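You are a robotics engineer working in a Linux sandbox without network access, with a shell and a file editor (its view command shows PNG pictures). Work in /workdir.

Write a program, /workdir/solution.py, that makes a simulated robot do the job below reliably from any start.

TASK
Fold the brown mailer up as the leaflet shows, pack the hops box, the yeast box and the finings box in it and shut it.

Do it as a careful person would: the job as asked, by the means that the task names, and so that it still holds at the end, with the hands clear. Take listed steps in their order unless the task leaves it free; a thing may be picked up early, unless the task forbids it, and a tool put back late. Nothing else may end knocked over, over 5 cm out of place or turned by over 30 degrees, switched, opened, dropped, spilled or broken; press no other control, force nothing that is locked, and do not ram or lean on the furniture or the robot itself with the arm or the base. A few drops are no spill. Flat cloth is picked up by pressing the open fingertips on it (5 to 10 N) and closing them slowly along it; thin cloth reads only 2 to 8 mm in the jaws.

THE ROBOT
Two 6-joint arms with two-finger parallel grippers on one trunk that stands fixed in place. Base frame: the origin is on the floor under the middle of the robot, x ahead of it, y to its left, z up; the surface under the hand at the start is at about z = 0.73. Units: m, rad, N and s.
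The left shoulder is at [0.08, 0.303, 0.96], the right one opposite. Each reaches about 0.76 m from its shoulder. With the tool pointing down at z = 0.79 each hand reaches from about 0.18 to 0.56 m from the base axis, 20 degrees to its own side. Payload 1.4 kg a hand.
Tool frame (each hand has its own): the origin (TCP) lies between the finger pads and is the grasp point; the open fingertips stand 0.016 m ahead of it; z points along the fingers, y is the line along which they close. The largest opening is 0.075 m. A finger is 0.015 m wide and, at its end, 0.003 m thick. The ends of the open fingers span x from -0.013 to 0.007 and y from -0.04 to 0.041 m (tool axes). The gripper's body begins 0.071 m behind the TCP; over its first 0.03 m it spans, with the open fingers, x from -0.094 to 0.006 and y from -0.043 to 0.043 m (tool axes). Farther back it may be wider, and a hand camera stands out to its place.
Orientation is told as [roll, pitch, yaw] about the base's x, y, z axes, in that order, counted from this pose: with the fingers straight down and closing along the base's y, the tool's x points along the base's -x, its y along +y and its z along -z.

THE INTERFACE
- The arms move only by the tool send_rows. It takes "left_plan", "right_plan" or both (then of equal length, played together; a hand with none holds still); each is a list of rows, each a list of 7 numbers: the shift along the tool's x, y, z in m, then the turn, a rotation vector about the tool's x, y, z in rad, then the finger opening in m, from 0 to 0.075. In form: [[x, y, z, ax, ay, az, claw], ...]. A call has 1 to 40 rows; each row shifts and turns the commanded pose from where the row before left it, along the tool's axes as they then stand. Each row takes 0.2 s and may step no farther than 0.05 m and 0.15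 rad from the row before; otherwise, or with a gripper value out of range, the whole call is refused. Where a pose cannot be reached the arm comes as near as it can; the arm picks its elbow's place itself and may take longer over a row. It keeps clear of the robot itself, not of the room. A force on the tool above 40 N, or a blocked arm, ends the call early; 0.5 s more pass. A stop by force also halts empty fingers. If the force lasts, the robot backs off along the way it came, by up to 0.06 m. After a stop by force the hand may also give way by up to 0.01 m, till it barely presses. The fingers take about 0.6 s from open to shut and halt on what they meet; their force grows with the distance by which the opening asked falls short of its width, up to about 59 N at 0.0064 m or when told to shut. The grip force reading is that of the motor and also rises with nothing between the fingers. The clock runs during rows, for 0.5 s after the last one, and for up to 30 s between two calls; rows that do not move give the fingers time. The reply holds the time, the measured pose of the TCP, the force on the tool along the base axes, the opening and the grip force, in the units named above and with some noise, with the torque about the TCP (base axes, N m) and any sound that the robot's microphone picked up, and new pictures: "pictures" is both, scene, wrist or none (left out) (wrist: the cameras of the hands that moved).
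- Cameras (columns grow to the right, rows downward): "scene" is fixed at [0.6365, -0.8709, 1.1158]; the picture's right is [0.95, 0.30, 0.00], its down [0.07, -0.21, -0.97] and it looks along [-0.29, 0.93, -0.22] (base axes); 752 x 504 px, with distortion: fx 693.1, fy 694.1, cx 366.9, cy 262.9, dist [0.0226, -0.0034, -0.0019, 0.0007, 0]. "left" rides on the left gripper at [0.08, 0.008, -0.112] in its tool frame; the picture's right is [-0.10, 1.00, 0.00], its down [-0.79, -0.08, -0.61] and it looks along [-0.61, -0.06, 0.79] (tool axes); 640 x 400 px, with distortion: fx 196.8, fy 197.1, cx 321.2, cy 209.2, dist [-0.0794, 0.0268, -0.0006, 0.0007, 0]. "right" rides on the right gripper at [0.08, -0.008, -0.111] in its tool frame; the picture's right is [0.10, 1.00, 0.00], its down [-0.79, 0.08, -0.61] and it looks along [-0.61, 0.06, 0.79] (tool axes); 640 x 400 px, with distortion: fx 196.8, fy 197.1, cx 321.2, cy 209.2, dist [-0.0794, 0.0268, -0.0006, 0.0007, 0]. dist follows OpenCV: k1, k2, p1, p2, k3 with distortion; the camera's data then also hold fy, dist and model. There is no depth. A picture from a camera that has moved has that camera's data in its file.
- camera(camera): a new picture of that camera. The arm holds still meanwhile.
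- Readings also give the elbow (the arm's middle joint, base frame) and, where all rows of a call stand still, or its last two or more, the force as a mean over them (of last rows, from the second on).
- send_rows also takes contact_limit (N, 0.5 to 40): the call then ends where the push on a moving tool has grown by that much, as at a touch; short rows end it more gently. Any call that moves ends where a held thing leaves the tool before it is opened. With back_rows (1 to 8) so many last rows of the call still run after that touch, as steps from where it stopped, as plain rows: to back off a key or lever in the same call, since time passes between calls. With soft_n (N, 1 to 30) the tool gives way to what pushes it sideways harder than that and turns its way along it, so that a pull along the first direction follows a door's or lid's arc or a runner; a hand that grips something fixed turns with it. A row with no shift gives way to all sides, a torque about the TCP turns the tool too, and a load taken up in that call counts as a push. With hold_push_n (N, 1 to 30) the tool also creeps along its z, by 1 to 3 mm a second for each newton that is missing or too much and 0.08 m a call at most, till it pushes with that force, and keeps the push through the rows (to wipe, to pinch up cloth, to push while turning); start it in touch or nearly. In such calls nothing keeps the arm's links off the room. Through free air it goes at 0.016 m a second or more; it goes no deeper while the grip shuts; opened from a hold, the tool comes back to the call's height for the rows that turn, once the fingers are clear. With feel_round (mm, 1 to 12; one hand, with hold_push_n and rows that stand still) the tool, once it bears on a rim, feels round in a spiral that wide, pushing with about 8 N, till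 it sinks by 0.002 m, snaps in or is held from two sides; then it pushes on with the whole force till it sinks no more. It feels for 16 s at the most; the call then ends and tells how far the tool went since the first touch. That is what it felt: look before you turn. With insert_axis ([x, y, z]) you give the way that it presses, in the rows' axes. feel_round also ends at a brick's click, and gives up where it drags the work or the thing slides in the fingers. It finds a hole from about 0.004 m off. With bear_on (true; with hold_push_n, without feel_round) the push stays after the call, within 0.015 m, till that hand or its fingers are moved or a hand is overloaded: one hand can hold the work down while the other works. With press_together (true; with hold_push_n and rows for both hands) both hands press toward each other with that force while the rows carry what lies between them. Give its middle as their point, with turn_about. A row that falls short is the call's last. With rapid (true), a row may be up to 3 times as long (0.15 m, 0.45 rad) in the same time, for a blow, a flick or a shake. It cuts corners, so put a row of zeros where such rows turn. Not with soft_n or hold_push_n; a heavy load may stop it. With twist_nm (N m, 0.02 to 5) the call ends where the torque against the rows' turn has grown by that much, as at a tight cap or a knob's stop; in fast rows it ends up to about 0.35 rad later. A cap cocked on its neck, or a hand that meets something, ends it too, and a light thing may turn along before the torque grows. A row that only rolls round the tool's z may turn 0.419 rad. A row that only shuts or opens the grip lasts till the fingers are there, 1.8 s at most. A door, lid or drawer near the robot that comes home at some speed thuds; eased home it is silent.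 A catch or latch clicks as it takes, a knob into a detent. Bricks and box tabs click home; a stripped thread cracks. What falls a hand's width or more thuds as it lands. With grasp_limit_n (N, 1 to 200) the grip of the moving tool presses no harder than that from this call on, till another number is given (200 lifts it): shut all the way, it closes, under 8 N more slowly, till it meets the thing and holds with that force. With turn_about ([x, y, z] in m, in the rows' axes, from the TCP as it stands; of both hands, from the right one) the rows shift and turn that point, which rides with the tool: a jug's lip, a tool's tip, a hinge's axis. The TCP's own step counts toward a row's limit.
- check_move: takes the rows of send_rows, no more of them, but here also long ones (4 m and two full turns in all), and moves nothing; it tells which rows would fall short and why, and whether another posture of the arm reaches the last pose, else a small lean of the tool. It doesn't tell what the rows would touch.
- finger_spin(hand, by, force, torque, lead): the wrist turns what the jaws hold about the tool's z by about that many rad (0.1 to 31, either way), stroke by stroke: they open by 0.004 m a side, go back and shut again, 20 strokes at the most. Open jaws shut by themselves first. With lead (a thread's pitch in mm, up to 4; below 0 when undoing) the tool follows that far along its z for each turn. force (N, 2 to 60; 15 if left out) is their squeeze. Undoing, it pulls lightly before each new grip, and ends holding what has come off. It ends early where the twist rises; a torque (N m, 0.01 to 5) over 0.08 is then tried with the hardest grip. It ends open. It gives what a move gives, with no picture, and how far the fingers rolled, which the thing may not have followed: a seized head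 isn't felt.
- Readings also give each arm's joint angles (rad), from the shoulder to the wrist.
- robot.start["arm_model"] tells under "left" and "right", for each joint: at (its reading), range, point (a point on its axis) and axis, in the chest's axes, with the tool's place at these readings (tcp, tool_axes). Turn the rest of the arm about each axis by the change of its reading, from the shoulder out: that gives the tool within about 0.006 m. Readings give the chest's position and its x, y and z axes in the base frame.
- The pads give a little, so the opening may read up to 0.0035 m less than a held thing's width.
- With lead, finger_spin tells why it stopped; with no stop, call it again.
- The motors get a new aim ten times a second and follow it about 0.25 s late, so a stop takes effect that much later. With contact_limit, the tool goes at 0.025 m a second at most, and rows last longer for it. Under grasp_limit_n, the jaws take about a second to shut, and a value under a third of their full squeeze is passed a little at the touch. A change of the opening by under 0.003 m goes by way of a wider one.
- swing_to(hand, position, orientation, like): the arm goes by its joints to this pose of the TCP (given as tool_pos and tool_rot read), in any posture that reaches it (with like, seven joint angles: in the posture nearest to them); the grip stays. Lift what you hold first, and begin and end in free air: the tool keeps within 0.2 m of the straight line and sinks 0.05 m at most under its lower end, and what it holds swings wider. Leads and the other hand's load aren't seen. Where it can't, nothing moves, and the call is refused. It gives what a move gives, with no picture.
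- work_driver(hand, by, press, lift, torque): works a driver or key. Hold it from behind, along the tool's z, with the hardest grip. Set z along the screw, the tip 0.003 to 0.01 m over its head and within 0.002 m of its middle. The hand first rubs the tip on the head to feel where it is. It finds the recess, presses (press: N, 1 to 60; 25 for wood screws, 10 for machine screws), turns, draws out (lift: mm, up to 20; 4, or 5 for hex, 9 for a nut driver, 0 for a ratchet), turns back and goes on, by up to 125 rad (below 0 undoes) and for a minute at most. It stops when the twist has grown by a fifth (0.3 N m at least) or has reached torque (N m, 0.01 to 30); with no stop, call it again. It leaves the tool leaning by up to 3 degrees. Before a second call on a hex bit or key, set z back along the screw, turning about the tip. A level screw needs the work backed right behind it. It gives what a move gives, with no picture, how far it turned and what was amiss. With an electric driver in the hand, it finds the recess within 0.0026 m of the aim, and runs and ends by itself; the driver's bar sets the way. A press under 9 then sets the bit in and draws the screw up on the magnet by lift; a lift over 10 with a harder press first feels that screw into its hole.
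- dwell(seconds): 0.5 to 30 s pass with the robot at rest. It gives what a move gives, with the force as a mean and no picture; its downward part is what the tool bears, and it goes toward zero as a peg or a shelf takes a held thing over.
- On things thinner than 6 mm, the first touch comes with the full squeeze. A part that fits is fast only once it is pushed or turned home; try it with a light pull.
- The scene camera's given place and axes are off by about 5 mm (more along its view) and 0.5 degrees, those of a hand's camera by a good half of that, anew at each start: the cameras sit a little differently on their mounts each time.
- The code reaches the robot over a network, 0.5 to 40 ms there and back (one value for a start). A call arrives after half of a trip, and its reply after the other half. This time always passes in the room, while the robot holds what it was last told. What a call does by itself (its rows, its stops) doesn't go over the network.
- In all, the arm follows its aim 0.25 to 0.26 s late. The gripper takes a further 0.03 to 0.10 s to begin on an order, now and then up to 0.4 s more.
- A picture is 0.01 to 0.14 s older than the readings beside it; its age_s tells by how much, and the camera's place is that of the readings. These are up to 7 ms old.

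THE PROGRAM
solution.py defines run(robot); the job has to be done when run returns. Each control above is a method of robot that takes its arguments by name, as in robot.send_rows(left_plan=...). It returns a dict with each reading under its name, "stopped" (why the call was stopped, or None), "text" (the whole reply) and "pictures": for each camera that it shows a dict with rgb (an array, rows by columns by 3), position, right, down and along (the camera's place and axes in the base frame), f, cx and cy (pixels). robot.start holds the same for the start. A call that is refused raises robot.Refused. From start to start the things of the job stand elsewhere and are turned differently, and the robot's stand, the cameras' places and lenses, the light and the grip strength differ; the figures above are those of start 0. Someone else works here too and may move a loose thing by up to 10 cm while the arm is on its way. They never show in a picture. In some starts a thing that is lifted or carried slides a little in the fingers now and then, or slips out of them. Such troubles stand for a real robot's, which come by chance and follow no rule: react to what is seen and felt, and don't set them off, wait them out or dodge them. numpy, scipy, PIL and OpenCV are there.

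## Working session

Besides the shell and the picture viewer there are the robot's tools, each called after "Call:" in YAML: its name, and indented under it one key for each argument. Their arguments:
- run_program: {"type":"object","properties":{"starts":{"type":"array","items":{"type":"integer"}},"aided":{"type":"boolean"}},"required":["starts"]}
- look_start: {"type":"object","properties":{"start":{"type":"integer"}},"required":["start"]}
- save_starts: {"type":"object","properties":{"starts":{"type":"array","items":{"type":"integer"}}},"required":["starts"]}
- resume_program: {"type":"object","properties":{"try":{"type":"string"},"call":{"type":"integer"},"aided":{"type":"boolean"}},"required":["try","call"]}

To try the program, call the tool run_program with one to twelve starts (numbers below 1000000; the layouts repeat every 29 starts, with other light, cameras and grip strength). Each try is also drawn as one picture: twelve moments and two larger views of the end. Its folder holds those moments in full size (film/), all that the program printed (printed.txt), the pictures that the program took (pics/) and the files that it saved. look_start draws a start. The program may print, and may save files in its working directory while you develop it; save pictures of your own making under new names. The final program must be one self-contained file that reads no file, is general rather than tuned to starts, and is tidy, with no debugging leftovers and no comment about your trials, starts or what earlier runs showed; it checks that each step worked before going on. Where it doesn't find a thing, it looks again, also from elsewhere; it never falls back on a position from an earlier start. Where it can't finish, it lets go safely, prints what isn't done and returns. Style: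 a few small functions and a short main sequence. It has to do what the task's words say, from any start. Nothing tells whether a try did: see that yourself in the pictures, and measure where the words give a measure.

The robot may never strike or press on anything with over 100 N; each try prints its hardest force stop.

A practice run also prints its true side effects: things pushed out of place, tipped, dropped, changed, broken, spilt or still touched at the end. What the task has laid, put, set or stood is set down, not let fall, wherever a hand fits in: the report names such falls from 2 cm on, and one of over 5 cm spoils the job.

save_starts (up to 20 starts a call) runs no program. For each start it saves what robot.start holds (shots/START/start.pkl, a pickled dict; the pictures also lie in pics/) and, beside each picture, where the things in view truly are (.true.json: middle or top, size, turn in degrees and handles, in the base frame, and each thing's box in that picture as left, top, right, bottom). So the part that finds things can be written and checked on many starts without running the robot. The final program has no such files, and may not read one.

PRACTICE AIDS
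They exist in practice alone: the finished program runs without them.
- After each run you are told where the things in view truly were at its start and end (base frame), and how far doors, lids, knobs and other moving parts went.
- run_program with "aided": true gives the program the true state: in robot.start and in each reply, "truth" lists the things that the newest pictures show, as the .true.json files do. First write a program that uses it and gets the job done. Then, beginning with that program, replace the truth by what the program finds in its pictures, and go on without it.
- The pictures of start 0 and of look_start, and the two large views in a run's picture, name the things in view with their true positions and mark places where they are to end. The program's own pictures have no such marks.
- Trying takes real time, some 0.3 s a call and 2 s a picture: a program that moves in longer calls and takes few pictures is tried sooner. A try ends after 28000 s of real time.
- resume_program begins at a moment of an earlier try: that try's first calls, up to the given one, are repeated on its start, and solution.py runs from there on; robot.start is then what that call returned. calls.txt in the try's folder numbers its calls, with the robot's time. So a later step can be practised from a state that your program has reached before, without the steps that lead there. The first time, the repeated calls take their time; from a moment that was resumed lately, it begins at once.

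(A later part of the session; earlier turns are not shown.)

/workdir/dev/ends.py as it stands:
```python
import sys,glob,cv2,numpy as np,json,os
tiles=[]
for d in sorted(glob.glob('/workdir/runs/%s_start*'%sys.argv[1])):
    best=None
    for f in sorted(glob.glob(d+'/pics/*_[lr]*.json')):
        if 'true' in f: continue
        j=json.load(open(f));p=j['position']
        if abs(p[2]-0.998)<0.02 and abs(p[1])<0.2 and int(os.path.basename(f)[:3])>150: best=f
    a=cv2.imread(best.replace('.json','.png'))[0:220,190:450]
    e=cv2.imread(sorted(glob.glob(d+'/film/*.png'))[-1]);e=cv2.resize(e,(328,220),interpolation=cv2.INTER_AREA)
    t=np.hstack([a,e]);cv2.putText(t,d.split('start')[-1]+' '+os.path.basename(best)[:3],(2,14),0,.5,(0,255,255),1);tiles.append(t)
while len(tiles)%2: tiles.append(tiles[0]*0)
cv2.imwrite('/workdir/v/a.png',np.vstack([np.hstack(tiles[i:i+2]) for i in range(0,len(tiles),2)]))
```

View /workdir/v/a.png

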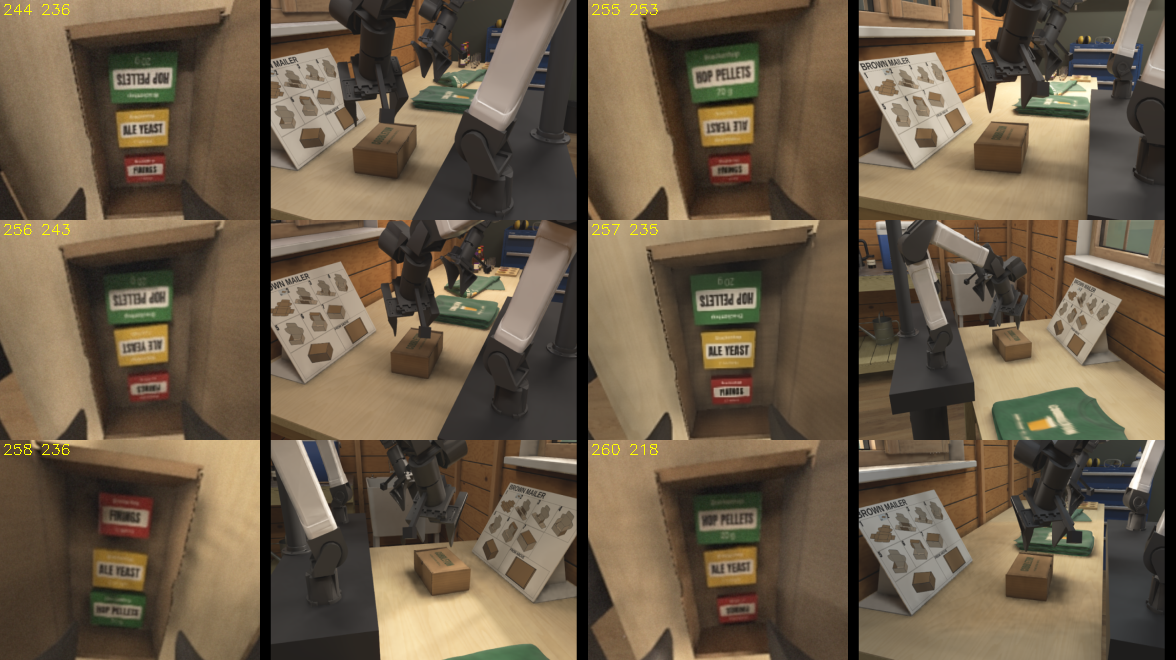

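Call:
run_program:
  starts: [290,58000,1451,2902,8703,14504]

```text
start 290: the program ran to its end; ended at 817 s after 247 calls; force stops 0; side effects: none; picture: runs/099_start290/film.png
truly, at the start (base frame, m): brown mailer middle [0.25, 0.151, 0.731], turned -47.0 degrees; hops box middle [0.127, 0.484, 0.738], turned -101.0 degrees; brown mailer inside top [0.253, 0.154, 0.733], turned -47.0 degrees; yeast box middle [0.581, 0.18, 0.738], turned -151.0 degrees; finings box middle [0.608, 0.26, 0.738], turned 143.0 degrees; brown mailer left lid wing middle [0.312, 0.364, 0.731], turned to 0.0 degrees (shut 90.0, open 0.0); brown mailer right front ear middle [0.265, -0.003, 0.731], turned to -0.0 degrees (shut 90.0, open 0.0); brown mailer left back ear middle [0.235, 0.305, 0.731], turned to 0.0 degrees (shut 90.0, open 0.0); brown mailer right outer wall middle [0.341, 0.054, 0.731], turned to 0.0 degrees (shut 90.0, open 0.0); brown mailer front wall middle [0.181, 0.085, 0.731], turned to 0.0 degrees (shut 90.0, open 0.0); brown mailer right wall top middle [0.367, 0.027, 0.731], turned to 0.0 degrees (shut 90.0, open 0.0); brown mailer lid middle [0.389, 0.281, 0.731], turned to -0.0 degrees (shut 90.0, open 0.0); brown mailer right inner wall middle [0.393, -0.001, 0.731], turned to 0.0 degrees (shut 90.0, open 0.0); brown mailer back wall middle [0.32, 0.217, 0.731], turned to -0.0 degrees (shut 90.0, open 0.0); brown mailer right back ear middle [0.403, 0.127, 0.731], turned to 0.0 degrees (shut 90.0, open 0.0); brown mailer left outer wall middle [0.159, 0.248, 0.731], turned to 0.0 degrees (shut 90.0, open 0.0)
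truly, at the end (base frame, m): brown mailer middle [0.388, 0.022, 0.731], turned -87.0 degrees; brown mailer left wall top middle [0.384, 0.118, 0.801], turned to 80.4 degrees (shut 90.0, open 0.0); brown mailer right wall top middle [0.393, -0.073, 0.801], turned to 79.7 degrees (shut 90.0, open 0.0); brown mailer left outer wall middle [0.384, 0.121, 0.766], turned to 89.7 degrees (shut 90.0, open 0.0); brown mailer left inner wall middle [0.384, 0.114, 0.768], turned to 98.9 degrees (shut 90.0, open 0.0); brown mailer right outer wall middle [0.393, -0.076, 0.766], turned to 89.7 degrees (shut 90.0, open 0.0); brown mailer right inner wall middle [0.392, -0.069, 0.768], turned to 99.6 degrees (shut 90.0, open 0.0); brown mailer lid middle [0.388, 0.022, 0.798], turned to 91.1 degrees (shut 90.0, open 0.0); brown mailer front wall middle [0.326, 0.02, 0.766], turned to 88.1 degrees (shut 90.0, open 0.0); brown mailer back wall middle [0.449, 0.025, 0.766], turned to 91.1 degrees (shut 90.0, open 0.0); leaflet middle [0.551, 0.532, 0.863], turned -47.0 degrees; folded green t-shirt middle [0.694, -0.086, 0.759], turned -50.0 degrees; folded green t-shirt middle [0.687, -0.088, 0.739], turned -53.0 degrees
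truly, parts that move: brown mailer left lid wing turns from 90 (shut) to 0 (open) degrees: 0 at the start, -14.8 to 92.3 on the way, 89.1 at the end; brown mailer right front ear turns from 90 (shut) to 0 (open) degrees: -0 at the start, -32.1 to 156.9 on the way, 89.6 at the end; brown mailer left back ear turns from 90 (shut) to 0 (open) degrees: 0 at the start, -1.3 to 155.4 on the way, 89.6 at the end; brown mailer right outer wall turns from 90 (shut) to 0 (open) degrees: 0 at the start, -0.7 to 90.4 on the way, 89.7 at the end; brown mailer front wall turns from 90 (shut) to 0 (open) degrees: 0 at the start, 0 to 149.4 on the way, 88.1 at the end; brown mailer right wall top turns from 90 (shut) to 0 (open) degrees: 0 at the start, -0.9 to 99 on the way, 79.7 at the end; brown mailer lid turns from 90 (shut) to 0 (open) degrees: -0 at the start, -27.7 to 91.1 on the way, 91.1 at the end; brown mailer right inner wall turns from 90 (shut) to 0 (open) degrees: 0 at the start, -0.6 to 111.5 on the way, 99.6 at the end
The mailer is folded, packed and shut.

start 58000: the program ran to its end; ended at 837 s after 265 calls; force stops 0; side effects: none; picture: runs/099_start58000/film.png
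truly, at the start (base frame, m): brown mailer middle [0.25, 0.151, 0.731], turned -47.0 degrees; hops box middle [0.127, 0.484, 0.738], turned -101.0 degrees; brown mailer inside top [0.253, 0.154, 0.733], turned -47.0 degrees; yeast box middle [0.581, 0.18, 0.738], turned -151.0 degrees; finings box middle [0.608, 0.26, 0.738], turned 143.0 degrees; brown mailer right front ear middle [0.265, -0.003, 0.731], turned to -0.0 degrees (shut 90.0, open 0.0); brown mailer left lid wing middle [0.312, 0.364, 0.731], turned to 0.0 degrees (shut 90.0, open 0.0); brown mailer left back ear middle [0.235, 0.305, 0.731], turned to 0.0 degrees (shut 90.0, open 0.0); brown mailer right outer wall middle [0.341, 0.054, 0.731], turned to 0.0 degrees (shut 90.0, open 0.0); brown mailer right wall top middle [0.367, 0.027, 0.731], turned to 0.0 degrees (shut 90.0, open 0.0); brown mailer front wall middle [0.181, 0.085, 0.731], turned to 0.0 degrees (shut 90.0, open 0.0); brown mailer lid middle [0.389, 0.281, 0.731], turned to -0.0 degrees (shut 90.0, open 0.0); brown mailer right inner wall middle [0.393, -0.001, 0.731], turned to 0.0 degrees (shut 90.0, open 0.0); brown mailer back wall middle [0.32, 0.217, 0.731], turned to -0.0 degrees (shut 90.0, open 0.0); brown mailer left outer wall middle [0.159, 0.248, 0.731], turned to 0.0 degrees (shut 90.0, open 0.0); brown mailer left wall top middle [0.133, 0.276, 0.731], turned to 0.0 degrees (shut 90.0, open 0.0)
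truly, at the end (base frame, m): brown mailer middle [0.364, 0.073, 0.731], turned -127.0 degrees; hops box middle [0.402, 0.115, 0.741], turned 144.0 degrees; yeast box middle [0.358, 0.074, 0.741], turned 172.0 degrees; finings box middle [0.332, 0.024, 0.741], turned 139.0 degrees; brown mailer right lid wing middle [0.363, -0.069, 0.857], turned to 0.3 degrees (shut 90.0, open 0.0); brown mailer right wall top middle [0.306, -0.003, 0.801], turned to 79.7 degrees (shut 90.0, open 0.0); brown mailer right back ear middle [0.335, -0.025, 0.766], turned to 89.5 degrees (shut 90.0, open 0.0); brown mailer right outer wall middle [0.304, -0.006, 0.766], turned to 89.7 degrees (shut 90.0, open 0.0); brown mailer right inner wall middle [0.308, 0.0, 0.768], turned to 99.6 degrees (shut 90.0, open 0.0); brown mailer tuck flap middle [0.455, 0.004, 0.943], turned to 1.0 degrees (shut 90.0, open 0.0); brown mailer lid middle [0.431, 0.021, 0.857], turned to -16.0 degrees (shut 90.0, open 0.0); brown mailer left wall top middle [0.421, 0.149, 0.801], turned to 80.4 degrees (shut 90.0, open 0.0); brown mailer front wall middle [0.315, 0.11, 0.766], turned to 91.1 degrees (shut 90.0, open 0.0); brown mailer left inner wall middle [0.419, 0.146, 0.768], turned to 98.9 degrees (shut 90.0, open 0.0); brown mailer left outer wall middle [0.423, 0.151, 0.766], turned to 89.7 degrees (shut 90.0, open 0.0); brown mailer back wall middle [0.414, 0.034, 0.766], turned to 86.8 degrees (shut 90.0, open 0.0)
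truly, parts that move: brown mailer right front ear turns from 90 (shut) to 0 (open) degrees: -0 at the start, -27.8 to 159.3 on the way, 89.6 at the end; brown mailer left lid wing turns from 90 (shut) to 0 (open) degrees: 0 at the start, -14.8 to 40.9 on the way, -2.5 at the end; brown mailer left back ear turns from 90 (shut) to 0 (open) degrees: 0 at the start, -9.6 to 158.6 on the way, 89.5 at the end; brown mailer right outer wall turns from 90 (shut) to 0 (open) degrees: 0 at the start, -0.9 to 90.3 on the way, 89.7 at the end; brown mailer right wall top turns from 90 (shut) to 0 (open) degrees: 0 at the start, -0.8 to 99.4 on the way, 79.7 at the end; brown mailer front wall turns from 90 (shut) to 0 (open) degrees: 0 at the start, 0 to 148.3 on the way, 91.1 at the end; brown mailer lid turns from 90 (shut) to 0 (open) degrees: -0 at the start, -35.6 to 13.8 on the way, -16 at the end; brown mailer right inner wall turns from 90 (shut) to 0 (open) degrees: 0 at the start, -0.6 to 109.5 on the way, 99.6 at the end
The mailer is folded, packed and shut.

start 1451: the program ran to its end; ended at 703 s after 217 calls; force stops 0; side effects: none; picture: runs/099_start1451/film.png
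truly, at the start (base frame, m): brown mailer middle [0.332, 0.103, 0.731], turned -78.0 degrees; hops box middle [0.454, 0.35, 0.738], turned -173.0 degrees; brown mailer inside top [0.336, 0.104, 0.733], turned -78.0 degrees; yeast box middle [0.475, -0.269, 0.738], turned -1.0 degrees; finings box middle [0.588, -0.086, 0.738], turned -41.0 degrees; brown mailer right front ear middle [0.266, -0.037, 0.731], turned to -0.0 degrees (shut 90.0, open 0.0); brown mailer right wall top middle [0.368, -0.064, 0.731], turned to 0.0 degrees (shut 90.0, open 0.0); brown mailer right outer wall middle [0.36, -0.027, 0.731], turned to 0.0 degrees (shut 90.0, open 0.0); brown mailer right inner wall middle [0.376, -0.1, 0.731], turned to 0.0 degrees (shut 90.0, open 0.0); brown mailer left outer wall middle [0.304, 0.233, 0.731], turned to 0.0 degrees (shut 90.0, open 0.0); brown mailer left front ear middle [0.214, 0.203, 0.731], turned to -0.0 degrees (shut 90.0, open 0.0); brown mailer left wall top middle [0.296, 0.27, 0.731], turned to 0.0 degrees (shut 90.0, open 0.0); brown mailer front wall middle [0.239, 0.083, 0.731], turned to 0.0 degrees (shut 90.0, open 0.0); brown mailer left inner wall middle [0.289, 0.307, 0.731], turned to 0.0 degrees (shut 90.0, open 0.0); brown mailer left back ear middle [0.399, 0.243, 0.731], turned to 0.0 degrees (shut 90.0, open 0.0); brown mailer back wall middle [0.426, 0.123, 0.731], turned to -0.0 degrees (shut 90.0, open 0.0)
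truly, at the end (base frame, m): brown mailer middle [0.392, 0.001, 0.731], turned -83.0 degrees; brown mailer left wall top middle [0.38, 0.095, 0.801], turned to 80.2 degrees (shut 90.0, open 0.0); brown mailer right wall top middle [0.404, -0.094, 0.801], turned to 79.9 degrees (shut 90.0, open 0.0); brown mailer right front ear middle [0.369, -0.098, 0.766], turned to 89.5 degrees (shut 90.0, open 0.0); brown mailer left outer wall middle [0.379, 0.098, 0.766], turned to 89.7 degrees (shut 90.0, open 0.0); brown mailer left inner wall middle [0.38, 0.091, 0.768], turned to 99.1 degrees (shut 90.0, open 0.0); brown mailer right outer wall middle [0.405, -0.097, 0.766], turned to 89.7 degrees (shut 90.0, open 0.0); brown mailer right inner wall middle [0.404, -0.09, 0.768], turned to 99.5 degrees (shut 90.0, open 0.0); brown mailer lid middle [0.392, 0.001, 0.798], turned to 91.1 degrees (shut 90.0, open 0.0); brown mailer front wall middle [0.329, -0.008, 0.766], turned to 87.0 degrees (shut 90.0, open 0.0); brown mailer tuck flap middle [0.334, -0.007, 0.765], turned to 88.5 degrees (shut 90.0, open 0.0); brown mailer back wall middle [0.452, 0.008, 0.766], turned to 91.1 degrees (shut 90.0, open 0.0); folded green t-shirt middle [0.407, -0.495, 0.759], turned -89.0 degrees; folded green t-shirt middle [0.403, -0.493, 0.739], turned -91.0 degrees
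truly, parts that move: brown mailer right front ear turns from 90 (shut) to 0 (open) degrees: -0 at the start, -24 to 158 on the way, 89.5 at the end; brown mailer right wall top turns from 90 (shut) to 0 (open) degrees: 0 at the start, -0.6 to 99 on the way, 79.9 at the end; brown mailer right outer wall turns from 90 (shut) to 0 (open) degrees: 0 at the start, 0 to 90.4 on the way, 89.7 at the end; brown mailer right inner wall turns from 90 (shut) to 0 (open) degrees: 0 at the start, 0 to 110.6 on the way, 99.5 at the end; brown mailer left outer wall turns from 90 (shut) to 0 (open) degrees: 0 at the start, 0 to 90.4 on the way, 89.7 at the end; brown mailer left front ear turns from 90 (shut) to 0 (open) degrees: -0 at the start, -24 to 158.2 on the way, 89.5 at the end; brown mailer left wall top turns from 90 (shut) to 0 (open) degrees: 0 at the start, 0 to 99.2 on the way, 80.2 at the end; brown mailer front wall turns from 90 (shut) to 0 (open) degrees: 0 at the start, 0 to 146.6 on the way, 87 at the end
The mailer is folded, packed and shut.

start 2902: the program ran to its end; ended at 708 s after 218 calls; force stops 0; side effects: none; picture: runs/099_start2902/film.png
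truly, at the start (base frame, m): brown mailer middle [0.292, -0.098, 0.731], turned -89.0 degrees; hops box middle [0.547, 0.131, 0.738], turned -159.0 degrees; brown mailer inside top [0.296, -0.098, 0.733], turned -89.0 degrees; yeast box middle [0.401, -0.4, 0.738], turned 81.0 degrees; finings box middle [0.492, -0.337, 0.738], turned 8.0 degrees; brown mailer left outer wall middle [0.29, 0.035, 0.731], turned to 0.0 degrees (shut 90.0, open 0.0); brown mailer left wall top middle [0.289, 0.072, 0.731], turned to 0.0 degrees (shut 90.0, open 0.0); brown mailer left front ear middle [0.195, 0.023, 0.731], turned to -0.0 degrees (shut 90.0, open 0.0); brown mailer left inner wall middle [0.289, 0.11, 0.731], turned to 0.0 degrees (shut 90.0, open 0.0); brown mailer left back ear middle [0.385, 0.025, 0.731], turned to 0.0 degrees (shut 90.0, open 0.0); brown mailer front wall middle [0.196, -0.1, 0.731], turned to 0.0 degrees (shut 90.0, open 0.0); brown mailer back wall middle [0.388, -0.097, 0.731], turned to -0.0 degrees (shut 90.0, open 0.0); brown mailer right inner wall middle [0.295, -0.307, 0.731], turned to 0.0 degrees (shut 90.0, open 0.0); brown mailer right wall top middle [0.294, -0.269, 0.731], turned to 0.0 degrees (shut 90.0, open 0.0); brown mailer right outer wall middle [0.294, -0.231, 0.731], turned to 0.0 degrees (shut 90.0, open 0.0); brown mailer left lid wing middle [0.481, 0.017, 0.731], turned to 0.0 degrees (shut 90.0, open 0.0)
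truly, at the end (base frame, m): brown mailer middle [0.397, -0.009, 0.731], turned -86.0 degrees; brown mailer left wall top middle [0.39, 0.085, 0.801], turned to 80.0 degrees (shut 90.0, open 0.0); brown mailer right wall top middle [0.404, -0.104, 0.801], turned to 79.7 degrees (shut 90.0, open 0.0); brown mailer right front ear middle [0.369, -0.107, 0.766], turned to 89.5 degrees (shut 90.0, open 0.0); brown mailer left outer wall middle [0.39, 0.089, 0.766], turned to 89.7 degrees (shut 90.0, open 0.0); brown mailer left inner wall middle [0.39, 0.082, 0.768], turned to 99.3 degrees (shut 90.0, open 0.0); brown mailer right outer wall middle [0.405, -0.108, 0.766], turned to 89.7 degrees (shut 90.0, open 0.0); brown mailer right inner wall middle [0.404, -0.101, 0.768], turned to 99.7 degrees (shut 90.0, open 0.0); brown mailer lid middle [0.398, -0.009, 0.798], turned to 91.1 degrees (shut 90.0, open 0.0); brown mailer front wall middle [0.334, -0.014, 0.766], turned to 86.8 degrees (shut 90.0, open 0.0); brown mailer tuck flap middle [0.339, -0.014, 0.765], turned to 88.5 degrees (shut 90.0, open 0.0)
truly, parts that move: brown mailer left outer wall turns from 90 (shut) to 0 (open) degrees: 0 at the start, -0.1 to 90.4 on the way, 89.7 at the end; brown mailer left wall top turns from 90 (shut) to 0 (open) degrees: 0 at the start, 0 to 98 on the way, 80 at the end; brown mailer left front ear turns from 90 (shut) to 0 (open) degrees: -0 at the start, -26.1 to 158.4 on the way, 89.5 at the end; brown mailer left inner wall turns from 90 (shut) to 0 (open) degrees: 0 at the start, -0.1 to 109.7 on the way, 99.3 at the end; brown mailer left back ear turns from 90 (shut) to 0 (open) degrees: 0 at the start, -2 to 156.6 on the way, 89.6 at the end; brown mailer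 front wall turns from 90 (shut) to 0 (open) degrees: 0 at the start, 0 to 147.3 on the way, 86.8 at the end; brown mailer back wall turns from 90 (shut) to 0 (open) degrees: -0 at the start, -0 to 92.7 on the way, 91.1 at the end; brown mailer right inner wall turns from 90 (shut) to 0 (open) degrees: 0 at the start, 0 to 110.5 on the way, 99.7 at the end
The mailer is folded, packed and shut.

start 8703: the program ran to its end; ended at 704 s after 216 calls; force stops 0; side effects: none; picture: runs/099_start8703/film.png
truly, at the start (base frame, m): brown mailer middle [0.289, -0.109, 0.731], turned -91.0 degrees; hops box middle [0.313, 0.207, 0.738], turned 43.0 degrees; brown mailer inside top [0.293, -0.109, 0.733], turned -91.0 degrees; yeast box middle [0.392, -0.338, 0.738], turned 120.0 degrees; finings box middle [0.542, -0.362, 0.738], turned -2.0 degrees; brown mailer right wall top middle [0.285, -0.28, 0.731], turned to 0.0 degrees (shut 90.0, open 0.0); brown mailer right inner wall middle [0.284, -0.317, 0.731], turned to 0.0 degrees (shut 90.0, open 0.0); brown mailer right outer wall middle [0.286, -0.242, 0.731], turned to 0.0 degrees (shut 90.0, open 0.0); brown mailer right back ear middle [0.381, -0.234, 0.731], turned to 0.0 degrees (shut 90.0, open 0.0); brown mailer left outer wall middle [0.292, 0.024, 0.731], turned to 0.0 degrees (shut 90.0, open 0.0); brown mailer left wall top middle [0.293, 0.062, 0.731], turned to 0.0 degrees (shut 90.0, open 0.0); brown mailer left front ear middle [0.198, 0.016, 0.731], turned to -0.0 degrees (shut 90.0, open 0.0); brown mailer left inner wall middle [0.294, 0.099, 0.731], turned to 0.0 degrees (shut 90.0, open 0.0); brown mailer right front ear middle [0.191, -0.229, 0.731], turned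 to -0.0 degrees (shut 90.0, open 0.0); brown mailer right lid wing middle [0.477, -0.227, 0.731], turned to 0.0 degrees (shut 90.0, open 0.0); brown mailer left back ear middle [0.387, 0.011, 0.731], turned to 0.0 degrees (shut 90.0, open 0.0)
truly, at the end (base frame, m): brown mailer left wall top middle [0.386, 0.098, 0.801], turned to 80.0 degrees (shut 90.0, open 0.0); brown mailer right wall top middle [0.407, -0.091, 0.801], turned to 80.1 degrees (shut 90.0, open 0.0); brown mailer left front ear middle [0.351, 0.094, 0.766], turned to 89.5 degrees (shut 90.0, open 0.0); brown mailer left outer wall middle [0.386, 0.102, 0.766], turned to 89.7 degrees (shut 90.0, open 0.0); brown mailer left inner wall middle [0.387, 0.095, 0.768], turned to 99.3 degrees (shut 90.0, open 0.0); brown mailer right outer wall middle [0.408, -0.094, 0.766], turned to 89.7 degrees (shut 90.0, open 0.0); brown mailer right inner wall middle [0.407, -0.087, 0.768], turned to 99.2 degrees (shut 90.0, open 0.0); brown mailer lid middle [0.397, 0.004, 0.798], turned to 91.1 degrees (shut 90.0, open 0.0); brown mailer front wall middle [0.334, -0.003, 0.766], turned to 87.5 degrees (shut 90.0, open 0.0); brown mailer tuck flap middle [0.338, -0.003, 0.765], turned to 88.5 degrees (shut 90.0, open 0.0); brown mailer back wall middle [0.457, 0.01, 0.766], turned to 91.1 degrees (shut 90.0, open 0.0); folded green t-shirt middle [0.357, -0.595, 0.759], turned -89.0 degrees; folded green t-shirt middle [0.353, -0.593, 0.739], turned -91.0 degrees; leaflet middle [0.735, -0.053, 0.863], turned -93.0 degrees
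truly, parts that move: brown mailer right wall top turns from 90 (shut) to 0 (open) degrees: 0 at the start, -0.9 to 99 on the way, 80.1 at the end; brown mailer right inner wall turns from 90 (shut) to 0 (open) degrees: 0 at the start, 0 to 111.7 on the way, 99.2 at the end; brown mailer right outer wall turns from 90 (shut) to 0 (open) degrees: 0 at the start, -0.7 to 90.4 on the way, 89.7 at the end; brown mailer right back ear turns from 90 (shut) to 0 (open) degrees: 0 at the start, -1.4 to 159.3 on the way, 89.5 at the end; brown mailer left outer wall turns from 90 (shut) to 0 (open) degrees: 0 at the start, -0.1 to 90.3 on the way, 89.7 at the end; brown mailer left wall top turns from 90 (shut) to 0 (open) degrees: 0 at the start, 0 to 98.4 on the way, 80 at the end; brown mailer left front ear turns from 90 (shut) to 0 (open) degrees: -0 at the start, -30.1 to 159.8 on the way, 89.5 at the end; brown mailer left inner wall turns from 90 (shut) to 0 (open) degrees: 0 at the start, -0.1 to 111.9 on the way, 99.3 at the end
The mailer is folded, packed and shut.

start 14504: the program ran to its end; ended at 683 s after 208 calls; force stops 0; side effects: none; picture: runs/099_start14504/film.png
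truly, at the start (base frame, m): brown mailer middle [0.37, -0.076, 0.731], turned -103.0 degrees; hops box middle [0.61, 0.166, 0.738], turned -99.0 degrees; brown mailer inside top [0.374, -0.077, 0.733], turned -103.0 degrees; yeast box middle [0.548, -0.344, 0.738], turned 30.0 degrees; finings box middle [0.657, -0.34, 0.738], turned 70.0 degrees; brown mailer left front ear middle [0.305, 0.065, 0.731], turned to -0.0 degrees (shut 90.0, open 0.0); brown mailer front wall middle [0.277, -0.054, 0.731], turned to 0.0 degrees (shut 90.0, open 0.0); brown mailer left outer wall middle [0.4, 0.054, 0.731], turned to 0.0 degrees (shut 90.0, open 0.0); folded green t-shirt middle [0.457, -0.595, 0.759], turned -89.0 degrees; brown mailer left wall top middle [0.408, 0.091, 0.731], turned to 0.0 degrees (shut 90.0, open 0.0); folded green t-shirt middle [0.453, -0.593, 0.739], turned -91.0 degrees; brown mailer left inner wall middle [0.417, 0.127, 0.731], turned to 0.0 degrees (shut 90.0, open 0.0); brown mailer right front ear middle [0.25, -0.174, 0.731], turned to -0.0 degrees (shut 90.0, open 0.0); brown mailer left back ear middle [0.49, 0.023, 0.731], turned to 0.0 degrees (shut 90.0, open 0.0); brown mailer back wall middle [0.464, -0.097, 0.731], turned to -0.0 degrees (shut 90.0, open 0.0); brown mailer right outer wall middle [0.34, -0.205, 0.731], turned to 0.0 degrees (shut 90.0, open 0.0)
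truly, at the end (base frame, m): brown mailer left wall top middle [0.385, 0.084, 0.801], turned to 79.7 degrees (shut 90.0, open 0.0); brown mailer right wall top middle [0.409, -0.105, 0.801], turned to 79.1 degrees (shut 90.0, open 0.0); brown mailer left front ear middle [0.349, 0.079, 0.766], turned to 89.5 degrees (shut 90.0, open 0.0); brown mailer left outer wall middle [0.384, 0.087, 0.766], turned to 89.7 degrees (shut 90.0, open 0.0); brown mailer left lid wing middle [0.389, 0.076, 0.774], turned to 89.1 degrees (shut 90.0, open 0.0); brown mailer left inner wall middle [0.385, 0.08, 0.768], turned to 99.7 degrees (shut 90.0, open 0.0); brown mailer right outer wall middle [0.409, -0.109, 0.766], turned to 89.7 degrees (shut 90.0, open 0.0); brown mailer right inner wall middle [0.408, -0.102, 0.768], turned to 100.2 degrees (shut 90.0, open 0.0); brown mailer lid middle [0.4, -0.01, 0.8], turned to 91.8 degrees (shut 90.0, open 0.0); brown mailer tuck flap middle [0.34, -0.018, 0.769], turned to 87.4 degrees (shut 90.0, open 0.0); brown mailer front wall middle [0.334, -0.019, 0.766], turned to 86.8 degrees (shut 90.0, open 0.0); brown mailer back wall middle [0.459, -0.003, 0.766], turned to 88.6 degrees (shut 90.0, open 0.0); folded green t-shirt middle [0.457, -0.595, 0.759], turned -89.0 degrees; folded green t-shirt middle [0.453, -0.593, 0.739], turned -91.0 degrees
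truly, parts that move: brown mailer left front ear turns from 90 (shut) to 0 (open) degrees: -0 at the start, -28.6 to 158.5 on the way, 89.5 at the end; brown mailer front wall turns from 90 (shut) to 0 (open) degrees: 0 at the start, 0 to 148.6 on the way, 86.8 at the end; brown mailer left outer wall turns from 90 (shut) to 0 (open) degrees: 0 at the start, 0 to 90.4 on the way, 89.7 at the end; brown mailer left wall top turns from 90 (shut) to 0 (open) degrees: 0 at the start, 0 to 98 on the way, 79.7 at the end; brown mailer left inner wall turns from 90 (shut) to 0 (open) degrees: 0 at the start, -0.1 to 111.5 on the way, 99.7 at the end; brown mailer right front ear turns from 90 (shut) to 0 (open) degrees: -0 at the start, -28.6 to 157.9 on the way, 89.5 at the end; brown mailer left back ear turns from 90 (shut) to 0 (open) degrees: 0 at the start, -0.2 to 155.5 on the way, 89.5 at the end; brown mailer back wall turns from 90 (shut) to 0 (open) degrees: -0 at the start, -0 to 88.6 on the way, 88.6 at the end
The mailer is folded, packed and shut.
```

```bash
cd /workdir && python dev/ends.py 099; ls runs/099_start58000 runs/099_start58000/film; cat runs/099_start58000/printed.txt; ls runs/099_start58000/pics | tail -40
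```

```text
runs/099_start58000:
calls.txt
film
film.png
pics
printed.txt
solution.py

runs/099_start58000/film:
00_0s.png
01_32s.png
02_79s.png
03_102s.png
04_137s.png
05_179s.png
06_256s.png
07_332s.png
08_412s.png
09_520s.png
10_724s.png
11_837s.png
The mailer is folded, packed and shut.
254_left.json
254_left.png
263_left.json
263_left.png
263_right.json
263_right.png
264_left.json
264_left.png
264_right.json
264_right.png
267_left.json
267_left.png
269_left.json
269_left.png
278_left.json
278_left.png
278_right.json
278_right.png
280_left.json
280_left.png
280_right.json
280_right.png
289_left.json
289_left.png
289_right.json
289_right.png
291_left.json
291_left.png
301_left.json
301_left.png
301_right.json
301_right.png
302_left.json
302_left.png
302_right.json
302_right.png
311_left.json
311_left.png
311_right.json
311_right.png
```

```bash
cd /workdir && cat src/g_shut.py src/d_moves.py src/h_main.py
```

```text
# ---------------------------------------------------------------- shutting

HALF_SHUT = 33


def on_wing(mailer, side, lid, wing=None, off=0, opening=0, force=0):
    """A stop for jaws on a wing's front corner, or so far off it, for these folds of lid and wing."""
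    folds = dict(back=90, lid=lid, wing=wing or min(mailer.folds["wing", side] + 10, 88))
    corner = (210 + 0.77 * off, 127 + 0.64 * off, 1.5)
    return mailer.stop_on(side, folds, corner, (-90, -94, -36), opening, push=(0, 0, -force))


def tuck_wings(rig, mailer):
    """Take both wings in the jaws, turn them in and lower the lid till they are between the side walls."""
    lid = mailer.folds["lid"] + mailer.folds["back"] - 90
    travel(rig, {side: on_wing(mailer, side, lid, off=60, opening=60) for side in SIDES})
    rig.move({side: [on_wing(mailer, side, lid, opening=opening) for opening in (60, 30, 0, 0, 0, 0)]
              for side in SIDES}, speed=100, grasp_limit_n=200)  #D wings pinched
    for side in SIDES:
        check_grip(rig, side)
    mailer.place = np.array([SHUTTING_X, rig.lane / 3, 0.0])
    steps = ((-8, None), (-8, 50), (-3, 75), (3, 96), (12, 96), (20, 96), (30, 96), (42, 95))
    if min(mailer.folds["wing", side] for side in SIDES) > 68:
        steps = ((lid, 96), (30, 96), (42, 95))
    rig.move({side: [on_wing(mailer, side, lid, force=-2)] + [on_wing(mailer, side, *step, force=3) for step in steps]
              for side in SIDES}, speed=60)  #D lowered
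    rig.wait(6)
    rig.move({side: [on_wing(mailer, side, HALF_SHUT, 91, force=3)] for side in SIDES}, speed=60)  #D eased
    mailer.folds |= {"back": 90, "lid": HALF_SHUT, ("wing", LEFT): 88, ("wing", RIGHT): 88}


def leave_wing(rig, mailer, side):
    steps = [(HALF_SHUT, 88, 0, opening) for opening in (0, 20, 20, 20)] + [(HALF_SHUT, 88, 38, 20), (30, 50, 52, 20)]
    rig.move({side: [on_wing(mailer, side, *step) for step in steps]})  #D left wing


def around_wing(mailer, side, lean=-90, opening=62, off=0, force=0):
    """A stop for jaws with the half shut lid on one pad, or so far off it, and the edge of its wing on the other."""
    folds = dict(back=90, lid=HALF_SHUT)
    return mailer.stop_on(side, folds, (202, 72, -off), (0, lean, 20), opening, 1, (0, 0, -force))


def hold_by_wing(rig, mailer, side):
    """Take the half shut lid and its wing between the jaws."""
    travel(rig, {side: around_wing(mailer, side, -108, 75, 20)})
    rig.move({side: [around_wing(mailer, side, lean, 75) for lean in (-106, -100, -90)]
              + [opened(around_wing(mailer, side, force=force), 50) for force in (0, 0, 0, 0, 7)]},
             speed=60, grasp_limit_n=20)  #D wing held
    check_grip(rig, side, 56, 68)


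def release_wing(rig, mailer, side):
    rig.move({side: [around_wing(mailer, side, lean, 75) for lean in (-90, -90, -100, -106)]
              + [around_wing(mailer, side, -108, 75, 20), rest_stop(rig, side)]})  #D alone


def astride_tuck(mailer, side, lid, tuck, along, lean, gap, on_flap=0, on_top=0):
    """A stop with one finger so far along the tuck flap and the other a gap off the lid, and the push on each."""
    opening = np.clip((along * sin(tuck) + 1.5 * (1 - cos(tuck)) + gap) / cos(lid - lean), 30, 75)
    u = 61.4 - 119.7 * sin(lid) - along * sin(lid + tuck) + 1.5 * cos(lid + tuck)
    z = 70.5 + 119.7 * cos(lid) + along * cos(lid + tuck) + 1.5 * sin(lid + tuck)
    push = (-on_flap * cos(lid + tuck) - on_top * cos(lid), 0, -on_flap * sin(lid + tuck) - on_top * sin(lid))
    return mailer.stop(side, u, 32, z, -90, lean, -30, opening, -1, push)


def fold_tuck(rig, mailer, side):
    """Push the tuck flap over till it lies between the jaws with the lid."""
    steps = ((-3, 51, -15, 20, 0), (14, 51, -15, 20, 4), (27, 50, -15, 20, 4.5), (40, 50, -12, 20, 4.5),
             (55, 49, -3, 20, 4.5), (70, 48, 8, 20, 4.5), (90, 46, 12, 12, 5), (110, 44, 10, 6, 5),
             (121, 43, 8, 4, 5), (132, 42, 8, 0, 5))
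    travel(rig, {side: astride_tuck(mailer, side, HALF_SHUT, -25, 52, -8, 20)}, 240)
    rig.move({side: [astride_tuck(mailer, side, HALF_SHUT, *step) for step in steps]}, speed=60)  #D tuck
    rig.wait(6)
    rig.move({side: [astride_tuck(mailer, side, HALF_SHUT, 130, 42, 8, 0, 0, 1)]})


def on_top(mailer, side, lid, lean=0, opening=70, force=2):
    u, z = 61.4 - 88 * sin(lid) + 1.5 * cos(lid), 72 + 88 * cos(lid)
    return mailer.stop(side, u, 32, z, -90, lean, -30, opening, 1, (0, 0, -force))


def lower_lid(rig, mailer, side):
    """Lower the lid between the jaws till the tuck flap is behind the front wall."""
    steps = ((44, 129, 41, 17), (55, 128, 40, 26), (66, 122, 37, 30), (71, 108, 30, 24))
    rig.move({side: [astride_tuck(mailer, side, *step, 0, 0, 3) for step in steps]}, speed=60)  #D lid
    rig.move({side: [on_top(mailer, side, 72, 12, 55), on_top(mailer, side, 76, 3, 65)]}, speed=40)


def shut_lid(rig, mailer, side):
    """Turn the wings in, then the tuck flap, and press the lid down; a lid that is nearly shut is only pressed."""
    if mailer.folds["lid"] < 48:
        tuck_wings(rig, mailer)
        leave_wing(rig, mailer, -side)
        hold_by_wing(rig, mailer, -side)
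        leave_wing(rig, mailer, side)
        fold_tuck(rig, mailer, side)
        release_wing(rig, mailer, -side)
        lower_lid(rig, mailer, side)
    else:
        travel(rig, {side: on_top(mailer, side, 60, force=0), -side: rest_stop(rig, -side)}, 170)
    rig.move({side: [on_top(mailer, side, 84), on_top(mailer, side, 92, force=3)]}, speed=40)  #D pressed
    rig.wait(8)
    rig.move({side: [on_top(mailer, side, 84, force=0), at_height(on_top(mailer, side, 84), 140)]}, speed=60)  #D free


def shut(rig, mailer):
    """Shut the lid till neither it nor its tuck flap is seen to stand out."""
    flaps = dict.fromkeys(["lid", "tuck", ("wing", LEFT), ("wing", RIGHT)], (84, 96))
    for _ in range(3):
        attempt(rig, mailer, flaps, shut_lid, LEFT)
        if mailer.folds["lid"] > 85 and mailer.folds["tuck"] > 55:
            return
    raise Trouble("the lid does not stay shut")


# ---------------------------------------------------------------- basic moves

TRAVEL_HEIGHT = 130
# Places from which the hands look at the mailer: u, v, z, yaw, lean and pitch of the left one.
VIEWS = ((-70, 200, 190, -50, 0, -35), (-30, 190, 230, -80, 0, -15), (-40, 230, 230, -25, -15, -15))


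def way_to(rig, side, stop, height=TRAVEL_HEIGHT):
    """Stops that lead up, across and down to a stop."""
    now = rig.arms[side].stop
    return [at_height(now, max(now[2], height)), at_height(stop, max(stop[2], height)), stop]


def travel(rig, stops, height=TRAVEL_HEIGHT, **options):
    rig.move({side: way_to(rig, side, stop, height) for side, stop in stops.items()}, **options)


def rest_stop(rig, side):
    return Mailer((0, rig.lane, 0)).stop(side, 330, 290, 170, -35, 0, -10, 75)


def check_grip(rig, side, least=0.8, most=7):
    if not least < rig.arms[side].opening < most:
        raise Interrupted("the jaws do not hold what they should")


def let_go(rig):
    """Put back a box that is being carried, open the jaws and draw each hand back along its fingers."""
    for side, arm in rig.arms.items():
        with suppress(Interrupted):
            if arm.way_back and arm.opening > 25:
                rig.move({side: [at_height(arm.stop, max(arm.stop[2], 100)), *arm.way_back]}, speed=80)
        here, arm.way_back = arm.standing(min(arm.opening + 30, 75)), []
        back = np.r_[carry(hand_frame(here), (0, 0, -110 * (here[2] < 185))), here[3:]]
        with suppress(Interrupted):
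            rig.move({side: [here] * 3 + [back]}, speed=100, grasp_limit_n=200)


def across(mailer, side, u, v, yaw=0, finger=1, pitch=-15):
    """Stops for a finger that works across the crease at (u, v): so far out from it, so high, leaning so."""
    out = hand_axes(yaw, 0, 0)[:2, 1] * finger

    def stop(distance, z, lean, opening=0, inward=0, down=0):
        return mailer.stop(side, *((u, v) + out * distance), z, yaw, lean * finger, pitch, opening, finger,
                           (*(-out * inward), -down))
    return stop


def land(rig, stops, height=TRAVEL_HEIGHT):
    """Set the fingertips down at these stops; how much higher than expected each hand feels its ground."""
    travel(rig, {side: at_height(stop, stop[2] + 10) for side, stop in stops.items()}, height)
    hovering = {side: rig.arms[side].force[2] for side in stops}
    for depth in (0.5, 2.5, 4.5, 6.5):
        rig.move({side: [np.r_[at_height(stops[side], stops[side][2] - depth)[:7], 0, 0, -4]] for side in hovering},
                 speed=20)
        hovering = {side: force for side, force in hovering.items() if rig.arms[side].force[2] < force + 3}
    return {side: np.eye(10)[2] * (rig.arms[side].tip[2, 3] - stop[2]) for side, stop in stops.items()}


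def lift_edge(rig, side, flap, length, hold, angle=44, force=10):
    """Bend a flap up off the table by friction on its edge, while the other hand holds the card down."""
    def stop(turn, down):
        return flap(length * cos(turn), length * sin(turn) + 1, 0.6 * turn - 11, 60, force * cos(turn),
                    force * sin(turn) + down) + ground[side]

    ground = land(rig, {side: flap(length + 3, 1, -11, 70), -side: hold})
    rig.move({side: [flap(length - 3, 1, -11, 60, 3, 6) + ground[side], stop(0, 7)], -side: [hold + ground[-side]] * 2})
    rig.move({side: [stop(0, down) for down in (5, 3, 1, -1)]
              + [stop(turn, -1) for turn in (2, 5, *np.linspace(9, angle, 7))]}, speed=30)  #D lifted
    rig.move({side: [flap(length, length * sin(angle), -11, 70), flap(length + 15, length * sin(angle), -11, 70)]})


def hold_down(rig, side, hold, height=TRAVEL_HEIGHT):
    rig.move({side: [hold + land(rig, {side: hold}, height)[side]]})


def bear_on(rig, side, push):
    """Push on in a line from where the fingertips are, harder and harder, till the hand feels this force."""
    arm = rig.arms[side]
    start = arm.tip[:3, 3]
    for share in (0.4, 0.8, 0.8, 0.9, 1, 1.1, 1.2, 1.3):
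        reached = start + push * (push @ (arm.tip[:3, 3] - start)) / (push @ push)
        rig.move({side: [np.r_[reached, arm.stop[3:7], share * push]] * 3}, speed=30)  #D bear
        if np.linalg.norm(arm.force) > np.linalg.norm(push):
            break


def look(rig, mailer, goal=None, sides=SIDES):
    """Find the mailer anew. The goal holds the folds that were worked on, with the angles they should be within."""
    goal = goal or {}
    springy = [name for name in ("back", "lid", "front") if mailer.folds["back"] > 10 and mailer.folds[name]]
    ranges = {name: (mailer.folds[name] - 20, mailer.folds[name] + 20) for name in springy}
    ranges |= {name: (min(low, -4), high + 26) for name, (low, high) in goal.items()}
    hoped = Mailer(mailer.place, mailer.folds | {name: np.mean(limits) for name, limits in goal.items()})
    anchor = Mailer((np.clip(mailer.place[0], 340, 420), np.clip(mailer.place[1], -80, 80), 0))
    pictures = []
    for view in VIEWS:
        rig.move({side: way_to(rig, side, anchor.stop(side, *view, 75), 100) for side in sides}, pictures="wrist")
        pictures += rig.pictures()
        for side in sides:
            arm = rig.arms[side]
            if arm.adrift or np.linalg.norm(arm.tip[:3, 3] - arm.stop[:3]) > 4:
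                rig.swing(side, anchor.stop(side, *view))
        for reach in (40, 144):
            found = max((track(pictures, guess, ranges, reach) for guess in (hoped, mailer)[:1 + bool(goal)]),
                        key=lambda option: merit(pictures, option))
            met, expected = support(pictures, found)
            if met > 0.55 * expected:
                mailer.place, mailer.folds = found.place, found.folds
                report(mailer, met / expected, ranges)  #D
                return
    raise Trouble("the mailer is not to be seen")


def attempt(rig, mailer, goal, step, *arguments):
    """Try a step and look at the outcome; by how many degrees the folds then miss their goal."""
    try:
        step(rig, mailer, *arguments)
    except Interrupted:
        note("interrupted", step.__name__)  #D
        let_go(rig)
    look(rig, mailer, goal)
    return max((abs(mailer.folds[name] - np.clip(mailer.folds[name], *goal[name])) for name in goal), default=0)


def achieve(rig, mailer, complaint, goal, step, *arguments, tries=3):
    """Try a step till the folds are within their goal; at the last try, close to it will do."""
    if all(attempt(rig, mailer, goal, step, *arguments) > leeway for leeway in [0] * (tries - 1) + [6]):
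        raise Trouble(complaint)


# ---------------------------------------------------------------- the job

def prepare(rig):
    """Find everything and make room; the mailer, lying flat in its lane, and the places of the boxes."""
    for side in sorted(SIDES, key=lambda side: -side * rig.arms[side].stop[1]):
        rig.swing(side, np.array([340, 260 * side, 200, 0, 0, -10, 75, 0, 0, 0.0]))
    mailer = Mailer((340, 0, 0))
    pictures, well_seen = survey(rig, mailer)
    bare = map_table(rig, mailer, pictures)
    boxes = {name: spot_box(pictures, name) for name in BOX_SLOT}
    boxes = {name: find_box(rig, name) if place is None else place for name, place in boxes.items()}
    covered = np.any([cells_under_blank(mailer.place)] + [cells_under_box(*box) for box in boxes.items()], axis=0)
    free = bare | grown(covered, 15)
    place = choose_lane(rig, mailer, free)
    note("lane", place, rig.lane)  #D
    clear_the_way(rig, mailer, boxes, free, place)
    look(rig, mailer)
    slide(rig, mailer, place)
    if well_seen < 0.8:
        survey(rig, mailer)
        look(rig, mailer)
    return mailer, boxes


def run(robot):
    rig, undone = Rig(robot), ["folding the mailer", *(f"packing the {name} box" for name in BOX_SLOT), "shutting it"]
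    try:
        mailer, boxes = prepare(rig)
        fold_up(rig, mailer)
        del undone[0]
        for name, place in boxes.items():
            pack(rig, mailer, name, place)
            del undone[0]
        shut(rig, mailer)
        print("The mailer is folded, packed and shut.")
    except (Trouble, robot.Refused) as trouble:
        let_go(rig)
        print(f"Stopped because {trouble}. Not done: {', '.join(undone)}.")
```

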